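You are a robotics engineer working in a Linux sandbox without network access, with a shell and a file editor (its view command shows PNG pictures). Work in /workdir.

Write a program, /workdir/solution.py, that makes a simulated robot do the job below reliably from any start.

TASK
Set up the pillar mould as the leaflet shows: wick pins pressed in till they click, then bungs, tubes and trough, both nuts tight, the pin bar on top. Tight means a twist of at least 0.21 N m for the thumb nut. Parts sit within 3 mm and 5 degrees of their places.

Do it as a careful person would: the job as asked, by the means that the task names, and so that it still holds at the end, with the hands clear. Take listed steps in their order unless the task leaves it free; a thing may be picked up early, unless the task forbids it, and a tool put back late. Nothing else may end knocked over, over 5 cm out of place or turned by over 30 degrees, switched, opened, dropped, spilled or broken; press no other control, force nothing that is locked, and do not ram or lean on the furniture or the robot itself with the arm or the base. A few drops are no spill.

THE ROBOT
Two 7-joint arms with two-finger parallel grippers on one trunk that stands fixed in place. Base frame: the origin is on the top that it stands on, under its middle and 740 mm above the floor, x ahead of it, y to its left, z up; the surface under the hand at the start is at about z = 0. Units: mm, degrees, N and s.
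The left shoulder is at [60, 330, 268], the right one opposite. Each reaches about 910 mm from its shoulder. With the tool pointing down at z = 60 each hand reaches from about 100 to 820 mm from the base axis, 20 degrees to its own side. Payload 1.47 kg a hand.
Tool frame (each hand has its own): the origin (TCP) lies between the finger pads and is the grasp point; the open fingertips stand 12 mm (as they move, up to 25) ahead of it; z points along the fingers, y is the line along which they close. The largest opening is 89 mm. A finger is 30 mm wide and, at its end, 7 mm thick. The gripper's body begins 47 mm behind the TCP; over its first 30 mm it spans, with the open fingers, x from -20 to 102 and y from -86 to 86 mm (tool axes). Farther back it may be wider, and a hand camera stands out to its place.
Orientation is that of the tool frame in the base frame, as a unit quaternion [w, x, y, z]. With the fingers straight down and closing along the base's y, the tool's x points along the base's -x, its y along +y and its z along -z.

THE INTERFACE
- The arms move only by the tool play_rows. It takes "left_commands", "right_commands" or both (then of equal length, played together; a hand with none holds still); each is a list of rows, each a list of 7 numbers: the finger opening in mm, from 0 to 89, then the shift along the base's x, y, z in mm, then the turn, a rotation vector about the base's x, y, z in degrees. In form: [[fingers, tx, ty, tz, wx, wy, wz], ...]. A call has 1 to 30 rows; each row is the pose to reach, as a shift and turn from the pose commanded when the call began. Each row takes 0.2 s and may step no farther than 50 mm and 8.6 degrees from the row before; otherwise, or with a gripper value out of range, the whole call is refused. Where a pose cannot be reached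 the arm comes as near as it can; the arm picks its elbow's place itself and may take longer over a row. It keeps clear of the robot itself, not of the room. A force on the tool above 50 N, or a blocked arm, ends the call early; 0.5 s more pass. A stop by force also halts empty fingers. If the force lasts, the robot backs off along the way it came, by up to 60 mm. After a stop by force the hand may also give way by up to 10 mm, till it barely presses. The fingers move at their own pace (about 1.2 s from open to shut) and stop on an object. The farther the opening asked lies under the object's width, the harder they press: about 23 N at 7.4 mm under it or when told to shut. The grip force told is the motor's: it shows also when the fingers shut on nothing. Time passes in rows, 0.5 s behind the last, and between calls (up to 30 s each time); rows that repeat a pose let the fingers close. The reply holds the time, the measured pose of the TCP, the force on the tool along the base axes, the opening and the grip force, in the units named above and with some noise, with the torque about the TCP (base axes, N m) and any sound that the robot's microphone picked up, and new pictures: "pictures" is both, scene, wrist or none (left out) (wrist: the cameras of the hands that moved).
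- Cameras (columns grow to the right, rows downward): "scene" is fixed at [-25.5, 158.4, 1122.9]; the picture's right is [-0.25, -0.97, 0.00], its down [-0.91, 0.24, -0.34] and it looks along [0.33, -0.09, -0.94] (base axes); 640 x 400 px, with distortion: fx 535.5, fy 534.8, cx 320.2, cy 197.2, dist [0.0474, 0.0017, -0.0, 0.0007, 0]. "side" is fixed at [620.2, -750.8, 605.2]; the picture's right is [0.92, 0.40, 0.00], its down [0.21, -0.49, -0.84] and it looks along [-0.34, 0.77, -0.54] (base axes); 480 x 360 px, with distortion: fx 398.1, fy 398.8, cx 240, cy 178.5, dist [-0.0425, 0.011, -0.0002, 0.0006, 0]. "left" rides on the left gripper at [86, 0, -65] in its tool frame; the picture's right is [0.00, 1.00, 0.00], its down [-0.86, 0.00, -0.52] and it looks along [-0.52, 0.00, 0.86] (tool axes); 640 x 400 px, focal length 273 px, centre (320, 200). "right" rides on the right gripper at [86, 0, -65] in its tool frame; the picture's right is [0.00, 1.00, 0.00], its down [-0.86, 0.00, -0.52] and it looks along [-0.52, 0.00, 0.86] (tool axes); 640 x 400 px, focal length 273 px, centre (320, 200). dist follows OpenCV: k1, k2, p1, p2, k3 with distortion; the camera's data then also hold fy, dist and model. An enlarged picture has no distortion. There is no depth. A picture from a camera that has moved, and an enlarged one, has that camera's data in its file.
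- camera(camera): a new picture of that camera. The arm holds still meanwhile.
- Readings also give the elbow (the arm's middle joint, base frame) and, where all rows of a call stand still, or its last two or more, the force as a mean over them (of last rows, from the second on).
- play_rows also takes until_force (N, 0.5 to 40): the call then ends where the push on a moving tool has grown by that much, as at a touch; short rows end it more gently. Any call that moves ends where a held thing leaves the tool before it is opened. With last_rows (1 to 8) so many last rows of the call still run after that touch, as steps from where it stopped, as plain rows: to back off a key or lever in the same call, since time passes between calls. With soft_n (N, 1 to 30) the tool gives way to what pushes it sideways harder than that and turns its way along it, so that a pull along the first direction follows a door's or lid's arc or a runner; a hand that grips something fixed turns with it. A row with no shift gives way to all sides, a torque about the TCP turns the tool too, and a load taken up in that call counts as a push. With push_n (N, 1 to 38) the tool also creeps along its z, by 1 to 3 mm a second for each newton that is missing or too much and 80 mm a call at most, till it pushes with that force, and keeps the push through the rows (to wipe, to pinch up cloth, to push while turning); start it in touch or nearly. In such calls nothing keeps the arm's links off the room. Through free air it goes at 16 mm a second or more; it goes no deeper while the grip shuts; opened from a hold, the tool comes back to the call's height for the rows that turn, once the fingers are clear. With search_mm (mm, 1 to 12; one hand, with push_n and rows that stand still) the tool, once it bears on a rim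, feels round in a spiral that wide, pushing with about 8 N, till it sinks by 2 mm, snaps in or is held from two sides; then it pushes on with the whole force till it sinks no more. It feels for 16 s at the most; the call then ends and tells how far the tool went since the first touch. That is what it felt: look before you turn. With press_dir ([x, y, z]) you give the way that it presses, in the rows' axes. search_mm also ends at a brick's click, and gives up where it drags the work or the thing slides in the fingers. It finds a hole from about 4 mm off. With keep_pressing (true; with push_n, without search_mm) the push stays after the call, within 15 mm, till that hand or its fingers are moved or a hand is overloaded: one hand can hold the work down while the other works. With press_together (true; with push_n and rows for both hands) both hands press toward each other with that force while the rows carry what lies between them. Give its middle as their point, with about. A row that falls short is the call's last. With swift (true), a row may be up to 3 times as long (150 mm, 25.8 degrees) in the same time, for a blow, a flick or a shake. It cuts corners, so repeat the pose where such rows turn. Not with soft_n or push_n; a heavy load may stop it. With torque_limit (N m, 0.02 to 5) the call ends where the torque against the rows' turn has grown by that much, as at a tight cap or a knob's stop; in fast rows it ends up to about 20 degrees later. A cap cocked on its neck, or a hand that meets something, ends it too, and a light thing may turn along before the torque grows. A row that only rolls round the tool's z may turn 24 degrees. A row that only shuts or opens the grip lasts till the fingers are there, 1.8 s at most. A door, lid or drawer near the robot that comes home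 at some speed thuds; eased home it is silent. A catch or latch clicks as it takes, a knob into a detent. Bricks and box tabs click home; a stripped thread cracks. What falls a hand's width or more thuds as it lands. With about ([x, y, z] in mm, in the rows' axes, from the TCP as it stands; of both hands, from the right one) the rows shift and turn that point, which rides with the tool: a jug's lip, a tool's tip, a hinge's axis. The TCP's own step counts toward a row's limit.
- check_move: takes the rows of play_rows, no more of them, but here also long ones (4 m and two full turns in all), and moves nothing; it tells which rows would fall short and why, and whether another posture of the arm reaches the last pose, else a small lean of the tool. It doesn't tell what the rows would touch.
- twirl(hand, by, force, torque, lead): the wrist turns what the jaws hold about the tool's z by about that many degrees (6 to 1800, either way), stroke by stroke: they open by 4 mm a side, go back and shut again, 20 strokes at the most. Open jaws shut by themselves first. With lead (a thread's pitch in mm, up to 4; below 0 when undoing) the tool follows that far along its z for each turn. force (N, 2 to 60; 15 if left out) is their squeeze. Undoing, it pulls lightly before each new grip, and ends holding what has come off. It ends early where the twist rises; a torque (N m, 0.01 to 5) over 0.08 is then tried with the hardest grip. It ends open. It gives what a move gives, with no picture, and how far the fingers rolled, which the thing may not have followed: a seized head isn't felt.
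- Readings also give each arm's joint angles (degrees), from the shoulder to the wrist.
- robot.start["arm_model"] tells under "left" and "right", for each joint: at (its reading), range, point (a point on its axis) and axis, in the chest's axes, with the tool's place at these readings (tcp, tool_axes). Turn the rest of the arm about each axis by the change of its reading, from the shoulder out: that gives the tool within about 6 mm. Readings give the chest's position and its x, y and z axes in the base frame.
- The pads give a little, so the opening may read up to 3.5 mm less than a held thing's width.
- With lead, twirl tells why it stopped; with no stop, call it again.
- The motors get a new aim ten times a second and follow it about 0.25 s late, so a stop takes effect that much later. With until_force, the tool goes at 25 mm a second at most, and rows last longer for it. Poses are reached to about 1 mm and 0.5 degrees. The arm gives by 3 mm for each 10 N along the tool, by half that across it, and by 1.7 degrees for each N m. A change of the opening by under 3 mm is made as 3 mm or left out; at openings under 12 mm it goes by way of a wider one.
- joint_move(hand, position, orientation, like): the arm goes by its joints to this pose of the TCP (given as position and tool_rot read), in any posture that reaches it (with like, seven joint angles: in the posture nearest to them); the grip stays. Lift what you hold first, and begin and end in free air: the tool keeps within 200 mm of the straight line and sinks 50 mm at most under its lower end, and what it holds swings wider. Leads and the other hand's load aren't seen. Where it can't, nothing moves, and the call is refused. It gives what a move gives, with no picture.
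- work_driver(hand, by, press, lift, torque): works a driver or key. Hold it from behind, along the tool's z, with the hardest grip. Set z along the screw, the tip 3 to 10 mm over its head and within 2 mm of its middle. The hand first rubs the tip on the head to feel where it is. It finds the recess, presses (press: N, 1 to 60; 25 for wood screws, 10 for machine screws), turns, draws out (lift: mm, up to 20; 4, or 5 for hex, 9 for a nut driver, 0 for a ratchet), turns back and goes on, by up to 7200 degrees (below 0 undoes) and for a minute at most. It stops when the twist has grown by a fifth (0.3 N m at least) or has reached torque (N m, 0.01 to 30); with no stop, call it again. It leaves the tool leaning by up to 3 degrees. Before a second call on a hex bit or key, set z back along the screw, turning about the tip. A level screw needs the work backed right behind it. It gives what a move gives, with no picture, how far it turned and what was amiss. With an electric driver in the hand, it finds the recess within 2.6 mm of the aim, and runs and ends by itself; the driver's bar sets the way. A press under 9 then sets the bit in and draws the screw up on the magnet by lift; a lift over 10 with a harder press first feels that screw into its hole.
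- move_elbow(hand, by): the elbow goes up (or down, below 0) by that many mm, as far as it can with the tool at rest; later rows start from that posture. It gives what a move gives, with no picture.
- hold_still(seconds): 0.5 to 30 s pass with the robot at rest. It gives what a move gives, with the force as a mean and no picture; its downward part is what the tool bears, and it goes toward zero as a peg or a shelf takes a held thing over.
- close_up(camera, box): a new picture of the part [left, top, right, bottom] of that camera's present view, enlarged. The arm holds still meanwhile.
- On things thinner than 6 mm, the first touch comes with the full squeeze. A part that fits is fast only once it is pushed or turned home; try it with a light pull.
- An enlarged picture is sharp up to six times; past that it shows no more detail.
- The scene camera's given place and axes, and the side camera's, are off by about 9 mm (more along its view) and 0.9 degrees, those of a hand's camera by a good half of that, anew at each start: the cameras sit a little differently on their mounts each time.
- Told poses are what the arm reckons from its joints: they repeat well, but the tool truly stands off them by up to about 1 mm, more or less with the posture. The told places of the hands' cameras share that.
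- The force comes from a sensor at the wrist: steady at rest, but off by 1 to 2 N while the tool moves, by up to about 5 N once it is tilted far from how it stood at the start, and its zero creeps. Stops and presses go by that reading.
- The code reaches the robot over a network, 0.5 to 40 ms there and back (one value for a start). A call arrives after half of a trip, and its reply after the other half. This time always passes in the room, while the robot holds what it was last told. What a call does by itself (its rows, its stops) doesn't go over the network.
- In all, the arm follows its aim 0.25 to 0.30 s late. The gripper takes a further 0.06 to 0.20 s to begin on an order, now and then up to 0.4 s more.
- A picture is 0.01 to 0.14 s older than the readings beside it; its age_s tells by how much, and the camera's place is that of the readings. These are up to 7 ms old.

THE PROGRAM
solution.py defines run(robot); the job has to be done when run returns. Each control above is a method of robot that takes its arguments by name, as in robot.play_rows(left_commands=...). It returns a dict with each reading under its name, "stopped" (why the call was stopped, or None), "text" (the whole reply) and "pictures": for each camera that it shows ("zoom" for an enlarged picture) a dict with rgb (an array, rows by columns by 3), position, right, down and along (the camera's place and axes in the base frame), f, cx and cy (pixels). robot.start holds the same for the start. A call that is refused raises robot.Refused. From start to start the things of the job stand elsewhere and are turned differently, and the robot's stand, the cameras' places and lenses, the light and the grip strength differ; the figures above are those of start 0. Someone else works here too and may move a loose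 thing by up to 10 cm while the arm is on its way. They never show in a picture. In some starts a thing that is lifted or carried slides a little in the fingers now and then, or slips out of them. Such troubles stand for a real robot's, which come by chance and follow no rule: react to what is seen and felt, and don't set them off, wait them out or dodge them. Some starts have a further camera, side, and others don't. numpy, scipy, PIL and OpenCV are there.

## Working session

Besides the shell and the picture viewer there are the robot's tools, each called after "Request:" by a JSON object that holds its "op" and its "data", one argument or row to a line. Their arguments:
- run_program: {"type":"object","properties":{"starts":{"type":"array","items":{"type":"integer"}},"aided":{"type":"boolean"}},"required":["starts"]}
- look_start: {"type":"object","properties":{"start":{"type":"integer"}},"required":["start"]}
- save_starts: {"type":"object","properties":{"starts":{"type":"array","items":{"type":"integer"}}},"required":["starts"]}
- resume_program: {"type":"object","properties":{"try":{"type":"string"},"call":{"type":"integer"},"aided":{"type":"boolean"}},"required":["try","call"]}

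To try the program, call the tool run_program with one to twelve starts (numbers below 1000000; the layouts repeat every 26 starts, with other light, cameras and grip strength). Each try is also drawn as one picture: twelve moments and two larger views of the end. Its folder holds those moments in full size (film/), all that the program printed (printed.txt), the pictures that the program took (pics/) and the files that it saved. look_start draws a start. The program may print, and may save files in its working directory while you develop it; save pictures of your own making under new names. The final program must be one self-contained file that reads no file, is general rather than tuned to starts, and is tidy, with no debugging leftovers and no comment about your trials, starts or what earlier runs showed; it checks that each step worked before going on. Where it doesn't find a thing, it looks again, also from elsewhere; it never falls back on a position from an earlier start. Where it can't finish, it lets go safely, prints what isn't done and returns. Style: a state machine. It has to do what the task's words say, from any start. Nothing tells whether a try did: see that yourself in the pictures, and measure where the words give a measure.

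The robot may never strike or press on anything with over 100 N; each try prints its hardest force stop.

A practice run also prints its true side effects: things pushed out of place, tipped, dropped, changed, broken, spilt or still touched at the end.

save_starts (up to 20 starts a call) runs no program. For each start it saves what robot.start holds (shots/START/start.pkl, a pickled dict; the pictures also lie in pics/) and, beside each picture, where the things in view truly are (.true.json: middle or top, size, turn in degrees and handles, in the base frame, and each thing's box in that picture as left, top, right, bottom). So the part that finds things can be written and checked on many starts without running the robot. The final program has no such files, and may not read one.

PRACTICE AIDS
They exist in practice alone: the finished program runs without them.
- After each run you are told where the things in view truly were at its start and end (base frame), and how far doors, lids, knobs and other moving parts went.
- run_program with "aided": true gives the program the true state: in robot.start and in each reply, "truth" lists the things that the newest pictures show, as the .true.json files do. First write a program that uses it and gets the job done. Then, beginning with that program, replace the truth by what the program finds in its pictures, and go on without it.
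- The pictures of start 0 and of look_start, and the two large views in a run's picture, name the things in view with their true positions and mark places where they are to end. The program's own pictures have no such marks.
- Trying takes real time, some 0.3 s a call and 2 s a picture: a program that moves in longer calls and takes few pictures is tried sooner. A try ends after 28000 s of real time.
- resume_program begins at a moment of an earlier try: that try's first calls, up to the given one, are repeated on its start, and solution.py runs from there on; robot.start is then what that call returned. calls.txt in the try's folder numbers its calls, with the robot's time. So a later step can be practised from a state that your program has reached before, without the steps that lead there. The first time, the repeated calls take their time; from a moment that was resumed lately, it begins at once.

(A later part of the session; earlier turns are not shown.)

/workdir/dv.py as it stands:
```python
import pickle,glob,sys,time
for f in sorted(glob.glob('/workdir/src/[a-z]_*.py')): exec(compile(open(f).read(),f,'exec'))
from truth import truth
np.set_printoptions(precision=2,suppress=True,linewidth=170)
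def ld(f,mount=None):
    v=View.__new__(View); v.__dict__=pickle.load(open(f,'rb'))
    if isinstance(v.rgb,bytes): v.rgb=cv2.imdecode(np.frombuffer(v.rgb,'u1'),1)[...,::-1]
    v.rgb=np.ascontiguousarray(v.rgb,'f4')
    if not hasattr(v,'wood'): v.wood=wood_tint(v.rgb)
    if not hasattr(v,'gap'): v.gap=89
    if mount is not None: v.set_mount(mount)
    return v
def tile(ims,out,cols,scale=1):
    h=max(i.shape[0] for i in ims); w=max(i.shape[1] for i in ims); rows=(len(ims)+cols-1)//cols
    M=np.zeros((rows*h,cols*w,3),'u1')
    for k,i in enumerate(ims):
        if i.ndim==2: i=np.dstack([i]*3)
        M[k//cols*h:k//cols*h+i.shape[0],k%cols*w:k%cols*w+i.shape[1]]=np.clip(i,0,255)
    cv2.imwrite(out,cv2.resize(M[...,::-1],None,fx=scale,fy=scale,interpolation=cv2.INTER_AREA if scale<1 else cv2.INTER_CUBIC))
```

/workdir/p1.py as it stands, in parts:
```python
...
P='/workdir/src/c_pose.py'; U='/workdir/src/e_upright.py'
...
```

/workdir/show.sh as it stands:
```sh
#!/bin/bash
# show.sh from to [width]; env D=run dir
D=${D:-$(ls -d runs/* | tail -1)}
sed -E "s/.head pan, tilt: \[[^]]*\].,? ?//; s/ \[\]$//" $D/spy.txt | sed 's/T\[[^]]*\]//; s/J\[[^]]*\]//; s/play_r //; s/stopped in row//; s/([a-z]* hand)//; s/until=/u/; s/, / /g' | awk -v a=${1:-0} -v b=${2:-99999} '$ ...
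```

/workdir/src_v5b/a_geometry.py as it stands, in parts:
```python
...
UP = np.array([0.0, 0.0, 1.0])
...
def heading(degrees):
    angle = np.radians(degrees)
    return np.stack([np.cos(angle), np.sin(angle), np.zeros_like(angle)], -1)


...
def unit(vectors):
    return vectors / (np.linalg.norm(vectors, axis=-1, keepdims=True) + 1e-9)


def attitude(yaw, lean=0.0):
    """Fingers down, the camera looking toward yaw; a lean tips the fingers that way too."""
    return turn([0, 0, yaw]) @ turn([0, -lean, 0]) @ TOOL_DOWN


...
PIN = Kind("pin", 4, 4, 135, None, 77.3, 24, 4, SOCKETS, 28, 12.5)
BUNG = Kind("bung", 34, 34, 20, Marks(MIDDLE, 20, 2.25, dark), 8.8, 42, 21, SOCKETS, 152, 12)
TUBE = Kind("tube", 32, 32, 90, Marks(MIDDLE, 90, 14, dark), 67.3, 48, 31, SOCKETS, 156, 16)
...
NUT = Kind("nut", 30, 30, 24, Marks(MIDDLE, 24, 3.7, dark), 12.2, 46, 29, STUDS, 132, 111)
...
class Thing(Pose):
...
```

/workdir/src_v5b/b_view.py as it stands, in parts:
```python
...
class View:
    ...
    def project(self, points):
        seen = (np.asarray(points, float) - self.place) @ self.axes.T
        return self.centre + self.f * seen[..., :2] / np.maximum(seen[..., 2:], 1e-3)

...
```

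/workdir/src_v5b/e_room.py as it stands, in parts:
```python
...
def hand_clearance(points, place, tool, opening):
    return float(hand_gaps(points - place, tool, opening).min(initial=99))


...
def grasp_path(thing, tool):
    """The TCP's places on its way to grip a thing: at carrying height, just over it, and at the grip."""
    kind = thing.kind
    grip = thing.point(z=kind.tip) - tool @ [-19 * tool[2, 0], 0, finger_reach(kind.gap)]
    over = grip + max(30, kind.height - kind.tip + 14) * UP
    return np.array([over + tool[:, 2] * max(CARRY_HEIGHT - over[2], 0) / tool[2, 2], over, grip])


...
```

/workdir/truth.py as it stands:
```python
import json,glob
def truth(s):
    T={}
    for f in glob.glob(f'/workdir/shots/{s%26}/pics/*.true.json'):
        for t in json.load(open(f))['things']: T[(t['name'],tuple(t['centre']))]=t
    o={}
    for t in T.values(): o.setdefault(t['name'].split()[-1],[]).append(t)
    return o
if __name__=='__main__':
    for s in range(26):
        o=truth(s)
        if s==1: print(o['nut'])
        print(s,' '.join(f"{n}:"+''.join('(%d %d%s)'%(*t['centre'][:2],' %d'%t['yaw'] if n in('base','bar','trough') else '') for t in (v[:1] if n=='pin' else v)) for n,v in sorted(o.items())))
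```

```bash
cd /workdir; cut -c1-220 runs/056_start115/spy.txt | tail -48
```

```text
4 joint_ l t9.7 [161.7, 56.5, 284.7] F[0.1, 0.0, 0.0] T[-0.01, 0.01, 0.01] g88.7 J[59, -2, 6, 111, 4, 111, 6]
5 hold_s r secon=0.5 t10.7 [190.3, -687.0, 379.6] F[0.2, 0.1, 0.1] T[-0.01, 0.04, 0.0] g88.7 J[-71, -18, 1, 110, 0, 88, 0]
6 play_r l t11.6 [105.0, 77.0, 284.7] F[0.1, -0.2, 0.2] T[0.01, 0.01, 0.01] g88.7 J[67, -10, 5, 120, 8, 109, 11]
7 play_r l t13.4 [105.1, 77.1, 284.7] F[0.0, 0.2, 0.3] T[-0.06, -0.01, 0.01] g41.5 J[67, -10, 5, 120, 8, 109, 11]
   # 30 75 0 fall short: row 1, 2, 3 (row 1: the arm would meet the robot's body; short by 23.0 mm and 8.0 degrees; another posture of the arm reaches the last pos
   # 30 75 5 fall short: row 1, 2, 3 (row 1: the arm would meet the robot's body; short by 23.0 mm and 8.0 degrees; another posture of the arm reaches the last pos
   # 30 75 10 fall short: row 1, 2, 3 (row 1: the arm would meet the robot's body; short by 21.0 mm and 7.0 degrees; another posture of the arm reaches the last pos
   # 30 90 0 fall short: row 2, 3 (row 2: the arm would meet the robot's body; short by 5.0 mm and 0.0 degrees; another posture of the arm reaches the last pose)
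   # 30 90 5 OK
   # 30 98 0 fall short: row 2, 3 (row 2: the arm would meet the robot's body; short by 12.0 mm and 0.0 degrees; another posture of the arm reaches the last pose)
   # 30 98 5 fall short: row 3 (row 3: the arm would meet the robot's body; short by 23.0 mm and 0.0 degrees; another posture of the arm reaches the last pose)
   # 30 98 10 OK
   # 30 105 0 fall short: row 2, 3 (row 2: the arm would meet the robot's body; short by 17.0 mm and 0.0 degrees; no clear posture reaches the last pose from here; 
   # 30 105 5 fall short: row 2, 3 (row 2: the arm would meet the robot's body; short by 8.0 mm and 0.0 degrees; another posture of the arm reaches the last pose)
   # 30 105 10 OK
   # 30 112 0 fall short: row 2, 3 (row 2: the arm would meet the robot's body; short by 24.0 mm and 0.0 degrees; no clear posture reaches the last pose from here)
   # 30 112 5 fall short: row 2, 3 (row 2: the arm would meet the robot's body; short by 13.0 mm and 0.0 degrees; another posture of the arm reaches the last pose)
   # 30 112 10 fall short: row 2, 3 (row 2: the arm would meet the robot's body; short by 4.0 mm and 0.0 degrees; another posture of the arm reaches the last pose)
   # 30 120 0 fall short: row 2, 3 (row 2: the arm would meet the robot's body; short by 30.0 mm and 0.0 degrees; no clear posture reaches the last pose from here)
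   # 30 120 5 fall short: row 2, 3 (row 2: the arm would meet the robot's body; short by 20.0 mm and 0.0 degrees; no clear posture reaches the last pose from here)
   # 30 120 10 fall short: row 2, 3 (row 2: the arm would meet the robot's body; short by 11.0 mm and 0.0 degrees; another posture of the arm reaches the last pose)
   # 24 90 0 fall short: row 2, 3 (row 2: the arm would meet the robot's body; short by 5.0 mm and 0.0 degrees; another posture of the arm reaches the last pose)
   # 24 90 5 OK
   # 24 105 0 fall short: row 2, 3 (row 2: the arm would meet the robot's body; short by 21.0 mm and 0.0 degrees; no clear posture reaches the last pose from here; 
   # 24 105 5 fall short: row 2, 3 (row 2: the arm would meet the robot's body; short by 9.0 mm and 0.0 degrees; another posture of the arm reaches the last pose)
   # 24 105 10 OK
   # 24 120 0 fall short: row 2, 3 (row 2: the arm would meet the robot's body; short by 38.0 mm and 0.0 degrees; no clear posture reaches the last pose from here)
   # 24 120 5 fall short: row 2, 3 (row 2: the arm would meet the robot's body; short by 24.0 mm and 0.0 degrees; no clear posture reaches the last pose from here)
   # 24 120 10 fall short: row 2, 3 (row 2: the arm would meet the robot's body; short by 12.0 mm and 0.0 degrees; another posture of the arm reaches the last pose)
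   # 35 98 0 fall short: row 2, 3 (row 2: the arm would meet the robot's body; short by 10.0 mm and 0.0 degrees; another posture of the arm reaches the last pose)
   # 35 98 5 fall short: row 3 (row 3: the arm would meet the robot's body; short by 27.0 mm and 0.0 degrees; another posture of the arm reaches the last pose)
   # 35 98 10 OK
   # 35 105 0 fall short: row 2, 3 (row 2: the arm would meet the robot's body; short by 15.0 mm and 0.0 degrees; no clear posture reaches the last pose from here; 
   # 35 105 5 fall short: row 2, 3 (row 2: the arm would meet the robot's body; short by 7.0 mm and 0.0 degrees; another posture of the arm reaches the last pose)
   # 35 105 10 OK
   # 35 112 0 fall short: row 2, 3 (row 2: the arm would meet the robot's body; short by 21.0 mm and 0.0 degrees; no clear posture reaches the last pose from here)
   # 35 112 5 fall short: row 2, 3 (row 2: the arm would meet the robot's body; short by 13.0 mm and 0.0 degrees; no clear posture reaches the last pose from here; 
   # 35 112 10 fall short: row 3 (row 3: the arm would meet the robot's body; short by 30.0 mm and 0.0 degrees; another posture of the arm reaches the last pose)
   # 40 105 0 fall short: row 2, 3 (row 2: the arm would meet the robot's body; short by 13.0 mm and 0.0 degrees; no clear posture reaches the last pose from here; 
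   # 40 105 5 fall short: row 2, 3 (row 2: the arm would meet the robot's body; short by 6.0 mm and 0.0 degrees; another posture of the arm reaches the last pose)
   # 40 105 10 OK
   # 40 112 0 fall short: row 2, 3 (row 2: the arm would meet the robot's body; short by 18.0 mm and 0.0 degrees; no clear posture reaches the last pose from here)
   # 40 112 5 fall short: row 2, 3 (row 2: the arm would meet the robot's body; short by 10.0 mm and 0.0 degrees; no clear posture reaches the last pose from here; 
   # 40 112 10 fall short: row 2, 3 (row 2: the arm would meet the robot's body; short by 3.0 mm and 0.0 degrees; another posture of the arm reaches the last pose)
   # 50 112 0 fall short: row 2, 3 (row 2: the arm would meet the robot's body; short by 12.0 mm and 0.0 degrees; no clear posture reaches the last pose from here; 
   # 50 112 5 fall short: row 2, 3 (row 2: the arm would meet the robot's body; short by 6.0 mm and 0.0 degrees; no clear posture reaches the last pose from here; i
   # 50 112 10 OK
   # END real 57
```

```bash
cd /workdir && python3 - <<'E'
import cv2,glob,numpy as np
a=cv2.imread('runs/055_start115/pics/000_side.png'); 
from dv import *
ims=[cv2.resize(a[...,::-1],(640,480))]
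for n in (772,768,790,786):
    v=ld(glob.glob('runs/054_start115*')[0]+f'/v0{n}.pkl'); im=np.ascontiguousarray(255*(v.rgb/255)**0.7,'u1')
    for z in range(0,500,50):
        for p in v.project(z*UP+30*heading(np.arange(0,360,45.))): cv2.circle(im,tuple(int(x) for x in np.clip(p,-99,999)),1,(0,255,0),-1)
    ims.append(im)
tile(ims,'m.png',3,0.8)
E
```

```text
(no output)
```

View /workdir/m.png

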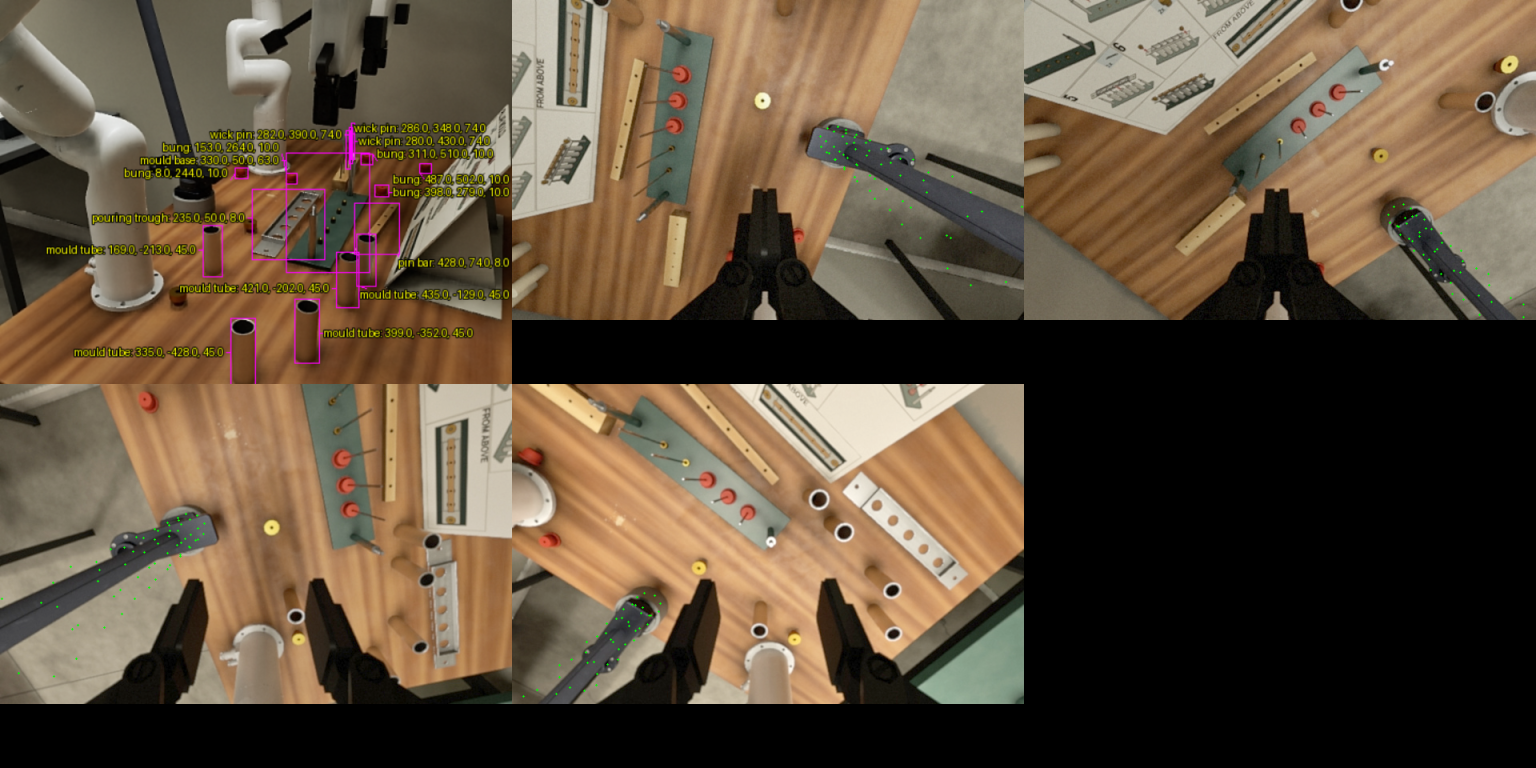

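```bash
cd /workdir && python3 - <<'E'
from dv import *
L={772:((640,285),(485,212)),768:((482,275),(589,400)),790:((0,305),(200,197)),786:((147,285),(22,400))}
N=[];d=[]
for n,px in L.items():
    v=ld(glob.glob('runs/054_start115*')[0]+f'/v0{n}.pkl'); r=[np.r_[(np.array(p)-v.centre)/v.f,1]@v.axes for p in px]
    nn=unit(np.cross(*r)); N.append(nn); d.append(nn@v.place)
N=np.array(N);d=np.array(d)
for z in (50,100,150,200,300,400,500):
    x,res,*_=np.linalg.lstsq(N[:,:2],d-N[:,2]*z,rcond=None); print(z,x,res)
E
grep -n -B3 -A3 "leant" runs/054_start113*/spy.txt | cut -c1-260 | head -40
```

```text
50 [2.14 2.98] [345.]
100 [-6.55  4.05] [353.58]
150 [-15.24   5.12] [385.58]
200 [-23.93   6.19] [441.]
300 [-41.31   8.33] [622.09]
400 [-58.68  10.47] [896.86]
500 [-76.06  12.61] [1265.29]
944-633 hold_s r secon=0.5 t992.1 [189.7, -687.3, 380.0] F[0.5, -0.3, 0.7] T[0.04, 0.07, 0.01] g47.6 J[-71, -18, 1, 110, 0, 88, 0]
945-634 play_r l t993.1 [123.4, -86.2, 283.8] F[0.6, 1.4, -2.6] T[0.36, -0.12, 0.23] g52.0 J[74, -11, 7, 119, 1, 72, -4]
946-635 check_ l
947:636 play_r l until=4.0 t999.6 [123.2, -86.8, 136.1] F[-0.3, -0.9, -1.9] T[0.15, -0.05, 0.0] g52.0 J[72, -2, 9, 135, 0, 47, -4] ['the right upper arm leant on something, up to 4 N']
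948-637 play_r l until=4.0 t1002.5 [123.4, -86.9, 76.4] F[-0.4, -0.6, -2.0] T[0.11, -0.06, 0.01] g52.0 J[72, 6, 9, 138, -2, 36, -2]
949-638 play_r l until=3 t1008.6 [122.7, -87.0, 26.4] F[-0.3, -0.7, -2.1] T[0.13, -0.05, 0.01] g52.0 J[72, 13, 9, 139, -5, 27, 0] ['stopped in row 27 (left hand): TOUCH']
950-639 play_r l t1009.7 [123.9, -86.8, 26.3] F[-0.4, -0.8, 0.4] T[0.13, -0.07, 0.01] g61.6 J[72, 14, 9, 139, -4, 28, 0]
--
1022-685 hold_s r secon=0.5 t1086.2 [189.9, -686.9, 379.9] F[0.4, 0.0, 0.6] T[0.0, 0.05, 0.01] g47.6 J[-71, -18, 0, 110, 0, 88, 0]
1023-686 play_r l t1087.1 [123.2, -85.6, 284.4] F[0.2, 2.6, -2.1] T[0.32, -0.14, 0.22] g52.0 J[74, -11, 7, 119, 1, 72, -5]
1024-687 check_ l
1025:688 play_r l until=4.0 t1094.5 [121.9, -87.3, 136.4] F[-0.7, -0.6, -1.6] T[0.1, -0.11, 0.01] g52.0 J[72, -2, 9, 135, 0, 47, -4] ['the right upper arm leant on something, up to 4 N']
1026-689 play_r l until=4.0 t1097.4 [122.4, -87.0, 75.9] F[-0.8, -0.6, -2.0] T[0.12, -0.12, 0.0] g52.0 J[72, 6, 10, 138, -2, 36, -2]
1027-690 play_r l until=3 t1103.5 [122.0, -87.2, 27.3] F[-0.4, 0.0, -0.9] T[-0.11, -0.12, 0.03] g52.0 J[75, 13, 6, 139, -3, 27, -1] ['stopped in row 27 (left hand): TOUCH']
1028-691 play_r l t1104.8 [122.1, -87.4, 27.4] F[-0.5, -0.6, 0.5] T[0.1, -0.09, 0.0] g61.6 J[75, 13, 6, 139, -3, 28, -2]
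--
1061-711 hold_s r secon=0.5 t1132.8 [190.0, -686.9, 380.0] F[0.3, 0.1, 0.7] T[-0.03, 0.04, 0.02] g47.6 J[-71, -18, 0, 110, 0, 88, 0]
1062-712 play_r l t1133.7 [121.4, -87.3, 284.1] F[0.1, 1.5, -2.4] T[0.23, -0.12, 0.17] g52.0 J[74, -11, 7, 119, 1, 72, -4]
1063-713 check_ l
1064:714 play_r l until=4.0 t1140.2 [121.3, -88.2, 135.6] F[-0.8, -0.6, -2.0] T[0.11, -0.12, 0.01] g52.0 J[73, -2, 9, 135, 0, 46, -4] ['the right upper arm leant on something, up to 5 N']
1065-715 play_r l until=4.0 t1143.2 [121.7, -88.0, 76.7] F[-0.7, -0.4, -2.0] T[0.07, -0.11, 0.0] g52.0 J[72, 6, 9, 138, -2, 36, -3]
1066-716 play_r l until=3 t1149.3 [121.7, -88.1, 25.6] F[-0.4, -1.9, 0.0] T[0.23, -0.11, -0.03] g52.0 J[72, 14, 9, 139, -4, 27, -1] ['stopped in row 27 (left hand): TOUCH']
1067-717 play_r l t1150.4 [121.7, -88.0, 25.6] F[-0.7, -0.6, 0.3] T[0.1, -0.1, 0.0] g61.6 J[72, 14, 9, 139, -4, 28, -1]
--
1139-763 hold_s r secon=0.5 t1223.8 [190.0, -686.8, 379.9] F[0.7, 0.2, 0.7] T[-0.05, 0.1, 0.02] g47.6 J[-70, -18, 0, 110, 0, 88, 0]
1140-764 play_r l t1224.7 [120.4, -87.5, 283.8] F[0.3, 2.5, -2.4] T[0.26, -0.13, 0.2] g52.0 J[74, -11, 7, 119, 1, 72, -5]
1141-765 check_ l
1142:766 play_r l until=4.0 t1231.3 [121.0, -88.9, 135.9] F[-0.3, -0.6, -2.1] T[0.09, -0.05, 0.0] g52.0 J[73, -1, 9, 135, 0, 46, -4] ['the right upper arm leant on something, up to 5 N']
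1143-767 play_r l until=4.0 t1234.2 [120.8, -88.5, 77.0] F[-0.5, -0.2, -1.9] T[0.05, -0.08, 0.0] g52.0 J[72, 6, 9, 138, -2, 36, -3]
1144-768 play_r l until=3 t1240.5 [121.1, -89.0, 25.4] F[-0.8, -0.1, -2.1] T[0.03, -0.12, -0.01] g52.0 J[72, 14, 9, 139, -4, 28, -1] ['stopped in row 28 (left hand): TOUCH']
1145-769 play_r l t1241.9 [121.0, -89.1, 25.3] F[-0.7, -0.2, 0.1] T[0.04, -0.1, -0.01] g61.6 J[72, 14, 9, 139, -4, 28, -1]
```

```bash
cd /workdir && D=$(ls -d runs/054_start115*) ./show.sh 434 536 170 | grep -v -E "hold_s|locate" | cut -c1-170 | awk '/PLAN|TOUCH|REFUSED|thud|left the|joint_|> /' | head -70
```

```text
435 joint_ l t745.1 [414.9 153.4 284.6] F[0.3 0.7 0.6]  g70.1 
   # > hunt -> choose
   # PLAN bung -100.0 left (402.9 39.0 18 134.8) lean 0 yaw 140 -22 room 10.0 spot (210.1 50.5 0 90.0) real 996 Rescue end 0
   # > choose -> take_up
439 joint_ l t753.4 [401.2 40.9 284.8] F[0.3 0.9 0.1]  g48.0 
   # > take_up -> stand
448 joint_ l t775.7 [204.2 53.7 284.9] F[0.5 0.9 0.1]  g33.2 
452 l u2.5 t790.2 [204.8 53.2 41.5] F[0.5 1.0 0.9]  g33.2  [' 16 : TOUCH']
   # > stand -> hunt
456 joint_ l t797.5 [153.4 -43.7 285.2] F[0.6 0.7 0.3]  g53.9 
460 joint_ l t801.9 [293.3 -23.0 285.2] F[0.5 0.7 0.4]  g70.1 
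463 joint_ l t805.0 [296.6 118.9 284.5] F[0.4 0.6 0.4]  g70.1 
466 joint_ l t810.4 [152.6 -42.5 285.1] F[0.4 1.0 0.2]  g70.1 
469 joint_ l t813.4 [293.0 -22.1 284.9] F[0.4 0.6 0.6]  g70.1 
472 joint_ l t816.4 [296.5 119.3 285.3] F[0.6 0.5 0.4]  g70.1 
   # > hunt -> choose
   # PLAN bung -100.0 right (201.2 55.3 17 -26.1) lean 0 yaw 160 258 room 10.0 spot (210.0 125.5 0 90.0) real 1102 Rescue end 0
   # > choose -> take_up
476 joint_ l t843.1 [351.6 574.0 380.0] F[0.6 0.6 0.2]  g70.1 
478 joint_ r t847.6 [203.5 54.2 284.8] F[0.3 -0.3 0.0]  g47.7 
   # > take_up -> stand
487 joint_ r t869.4 [198.5 90.5 284.9] F[0.3 -0.6 0.1]  g32.9 
492 r u2.5 t885.4 [208.4 119.3 25.6] F[0.1 -0.5 0.7]  g32.9  [' 16 : TOUCH']
   # > stand -> hunt
497 joint_ r t894.9 [190.1 -687.5 380.6] F[0.4 -0.2 0.1]  g53.6 
499 joint_ l t899.5 [167.0 24.3 284.8] F[0.5 0.6 0.2]  g70.1 
502 joint_ l t903.2 [302.1 64.5 285.1] F[0.6 0.8 0.3]  g70.1 
505 joint_ l t906.2 [312.0 191.0 284.9] F[0.5 0.7 0.2]  g70.1 
510 joint_ l t913.6 [166.3 24.4 284.4] F[0.5 0.5 0.0]  g70.1 
513 joint_ l t916.5 [302.7 64.9 284.9] F[0.8 0.5 0.5]  g70.1 
516 joint_ l t919.5 [312.5 191.2 285.0] F[0.1 0.5 0.4]  g70.1 
   # > hunt -> choose
   # PLAN bung -100.0 left (208.0 116.8 18 70.5) lean -45 yaw 70 91 room 8.7 spot (210.0 125.5 0 90.0) real 1189 Rescue end 38
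   # > choose -> take_up
522 joint_ l t931.8 [228.4 101.3 285.1] F[0.3 0.6 0.3]  g48.0 
   # > take_up -> stand
533 joint_move REFUSED it found no way there; nothing moved
534 joint_ l t955.0 [352.6 205.8 298.0] F[0.3 1.0 -0.6]  g7.8  ['heard: thud' 'stopped : the held thing left the tool; the commanded pose is now the measured one']
   # > recover -> hunt
```

```bash
cd /workdir && ./brief.sh 054_start108 | cut -c1-250 | tail -32; grep -h "REFUSED" runs/054*/spy.txt | cut -c1-200 | sed 's/^[0-9]* //' | sort | uniq -c
```

```text
== 054_start108
58: pin -100 r (116 102) lean-15 T115.2 ppp SNAP@81
84: pin 100 l (202 236) lean-30 BLOCKED@101 nomark@107 nomark@108 nomark@108 T125.8 T115.7 pppppppppppp
128: pin 100 l (206 241) lean-30 {reseat 100.0 hunt} {locate pin [152, 155, 158] 333,-27,14/90} {pt 161 0.0} {pt 162 0.0} {pt 165 0.0} {pt 166 0.0} {pt 169 0.0} {pt 170 0.0}
170: pin 100 l (301 -86) RELAY T36.6 {locate pin [205, 208, 211] 224,-85,19/90 203,-90,14/89} {pt 214 0.9} {pt 215 -1.0} {pt 218 1.0} {pt 219 0.0} {pt 222 1.0} {pt 223 0.0}
223: pin 100 l (292 -88) RELAY {locate pin [261, 264, 267] 225,-125,18/90 203,-92,15/90} {pt 270 0.0} {pt 271 1.0} {pt 274 0.0} {pt 275 -0.1} {pt 278 -1.0} {pt 279 0.0}
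279: pin 100 l (157 -123) lean25 nomark@295 no-base@296 nomark@296 T137.9 T139.6 T130.4 {out 120.0} T131.9 ppp SNAP@311
314: pin 100 l (184 208) lean-30 LEFT@326
328: pin 100 l (180 207) lean-30 BLOCKED@344 nomark@350 nomark@351 nomark@351 T116.4 ppp SNAP@358
361: pin -50 r (136 138) lean-30 T150.5 T142.3 {out 130.3} T151.1 T149.8 {out 137.8} T159.4 T159.4 T159.4 T159.5 T159.0 T149.0 pppppppppppp
423: pin -50 r (137 137) lean-30 {reseat -50.0 hunt} {locate pin [444, 447, 450] 376,-154,21/86} {pt 453 0.0} {pt 454 1.0} {pt 457 0.0} {pt 458 0.0} {pt 461 0.0} {pt 462 0.6}
462: pin -50 r (311 -137) RELAY {locate pin [499, 502, 506] 122,110,33/90} {pt 510 -1.0} {pt 511 0.8} {pt 514 -0.9} {pt 515 1.0} {pt 519 -1.0} {pt 520 0.6}
520: pin -50 r (64 146) lean-45 nomark@539 nomark@540 nomark@540 T125.2 ppp SNAP@545
548: pin 50 l (158 171) lean-30 REFUSED@565 T116.4 ppp SNAP@577
580: bung -100 r (452 42) THUD, THUD@596 LEFT@596 {locate bung [613, 616, 619] 381,137,10/0 456,102,10/0 428,88,10/176}
619: bung -100 l (428 88) lean35 RELAY T39.7 {locate bung [650, 653, 656] 431,221,11/176}
656: bung -100 l (430 220) lean35 RELAY REFUSED@667 THUD, THUD@672 LEFT@672 {locate bung [720, 723, 728] NONE} {locate bung [] NONE} {locate bung [] NONE} {locate bung [796, 799, 803] NONE} {locate bung [807, 810, 813] NONE} {locate bung [816, 819, 8
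822: bung -100 r (455 102) THUD@845 nomark@847 {locate bung [861, 864, 867] 337,-194,34/0}
867: bung -50 l (380 138)
895: bung 0 l (406 408)
921: bung 50 l (190 334) lean-30 RELAY nomark@934 T35.7
947: bung 50 l (312 333) [approach->choose]
953: bung 50 l (318 333) THUD@976 {locate bung [1054, 1057, 1060] NONE} {locate bung [1087, 1091, 1094] NONE} {locate bung [1121, 1125, 1131] NONE} {locate bung [1134, 1137, 1140] NONE} {locate bung [1143, 1146, 1150] NONE} {locate bung [1156, 1160, 
      7 joint_move REFUSED it found no way there; nothing moved
```

```bash
cd /workdir && python3 - <<'E'
from dv import *
import re
ax=np.array([[60,330,z] for z in range(0,270,10)],float)
th=Thing(np.array([10.,242,0]),0,BUNG); out=[]
for l in open('runs/056_start115/spy.txt'):
    m=re.match(r'   # (\d+) (\d+) (\d+) (OK|fall)',l)
    if m:
        lean,yaw,back=map(int,m.groups()[:3]); tool=attitude(yaw,lean); P=grasp_path(th,tool)-back*heading(yaw)
        out.append((round(min(hand_clearance(ax,p,tool,42) for p in P[1:]),1),m[4],lean,yaw,back))
print(' '.join('%s%s'%(o[0],o[1][0]) for o in sorted(out)))
for k,c,lean,yaw,res in [(NUT,(50,-240),30,255,'s10 s3 ok'),(NUT,(100,-230),30,255,'ok'),(BUNG,(138,423),-30,345,'s3'),(BUNG,(77,238),30,105,'s4 ok'),(BUNG,(164,284),30,180,'s4'),(BUNG,(161,288),30,120,'s12 s23 ok'),(BUNG,(78,232),30,105,'ok'),(TUBE,(72,-224),-30,15,'s29 ok'),(TUBE,(136,-251),-30,345,'s17'),(TUBE,(98,-414),30,120,'s12 s8 ok'),(TUBE,(99,-412),30,90,'s11'),(TUBE,(162,-270),-30,330,'s8 ok'),(BUNG,(110,251),30,120,'s5 ok'),(PIN,(164,372),-30,315,'ok'),(PIN,(174,335),15,180,'ok'),(BUNG,(156,260),30,135,'ok')]:
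    t=Thing(np.array([*c,6.0*(k is PIN)]),0,k); tool=attitude(yaw,lean); a=ax*[1,np.sign(c[1]),1]
    print(k.name,c,lean,yaw,res,[round(min(hand_clearance(a,p-np.sign(lean)*b*heading(yaw),tool,k.opening) for p in grasp_path(t,tool)[1:]),1) for b in (0,5,10)])
E
```

```text
63.1f 63.4f 64.6f 65.2f 65.7f 66.0f 66.0f 66.1f 66.2f 66.3f 66.5f 67.2f 67.4f 67.6f 68.2f 68.8f 69.0f 69.0f 69.4f 69.9f 69.9f 70.0f 70.1f 70.1f 70.4f 70.6f 71.8f 72.0f 72.1f 72.3f 72.5f 73.9O 74.1O 74.1O 74.1O 74.5O 74.7O 74.9O 76.3O 76.5O 76.7f 81.6f 86.6f
nut (50, -240) 30 255 s10 s3 ok [63.3, 68.3, 73.3]
nut (100, -230) 30 255 ok [85.8, 90.8, 95.8]
bung (138, 423) -30 345 s3 [79.9, 84.3, 88.1]
bung (77, 238) 30 105 s4 ok [72.0, 77.0, 82.0]
bung (164, 284) 30 180 s4 [84.4, 89.3, 94.2]
bung (161, 288) 30 120 s12 s23 ok [75.5, 79.9, 84.4]
bung (78, 232) 30 105 ok [78.0, 83.0, 88.0]
tube (72, -224) -30 15 s29 ok [63.6, 68.1, 70.2]
tube (136, -251) -30 345 s17 [69.3, 72.0, 74.2]
tube (98, -414) 30 120 s12 s8 ok [70.7, 75.7, 80.7]
tube (99, -412) 30 90 s11 [61.3, 66.3, 71.3]
tube (162, -270) -30 330 s8 ok [78.1, 80.8, 81.6]
bung (110, 251) 30 120 s5 ok [72.1, 77.1, 82.1]
pin (164, 372) -30 315 ok [70.9, 75.1, 79.4]
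pin (174, 335) 15 180 ok [82.3, 87.3, 92.3]
bung (156, 260) 30 135 ok [96.1, 99.0, 99.0]
```

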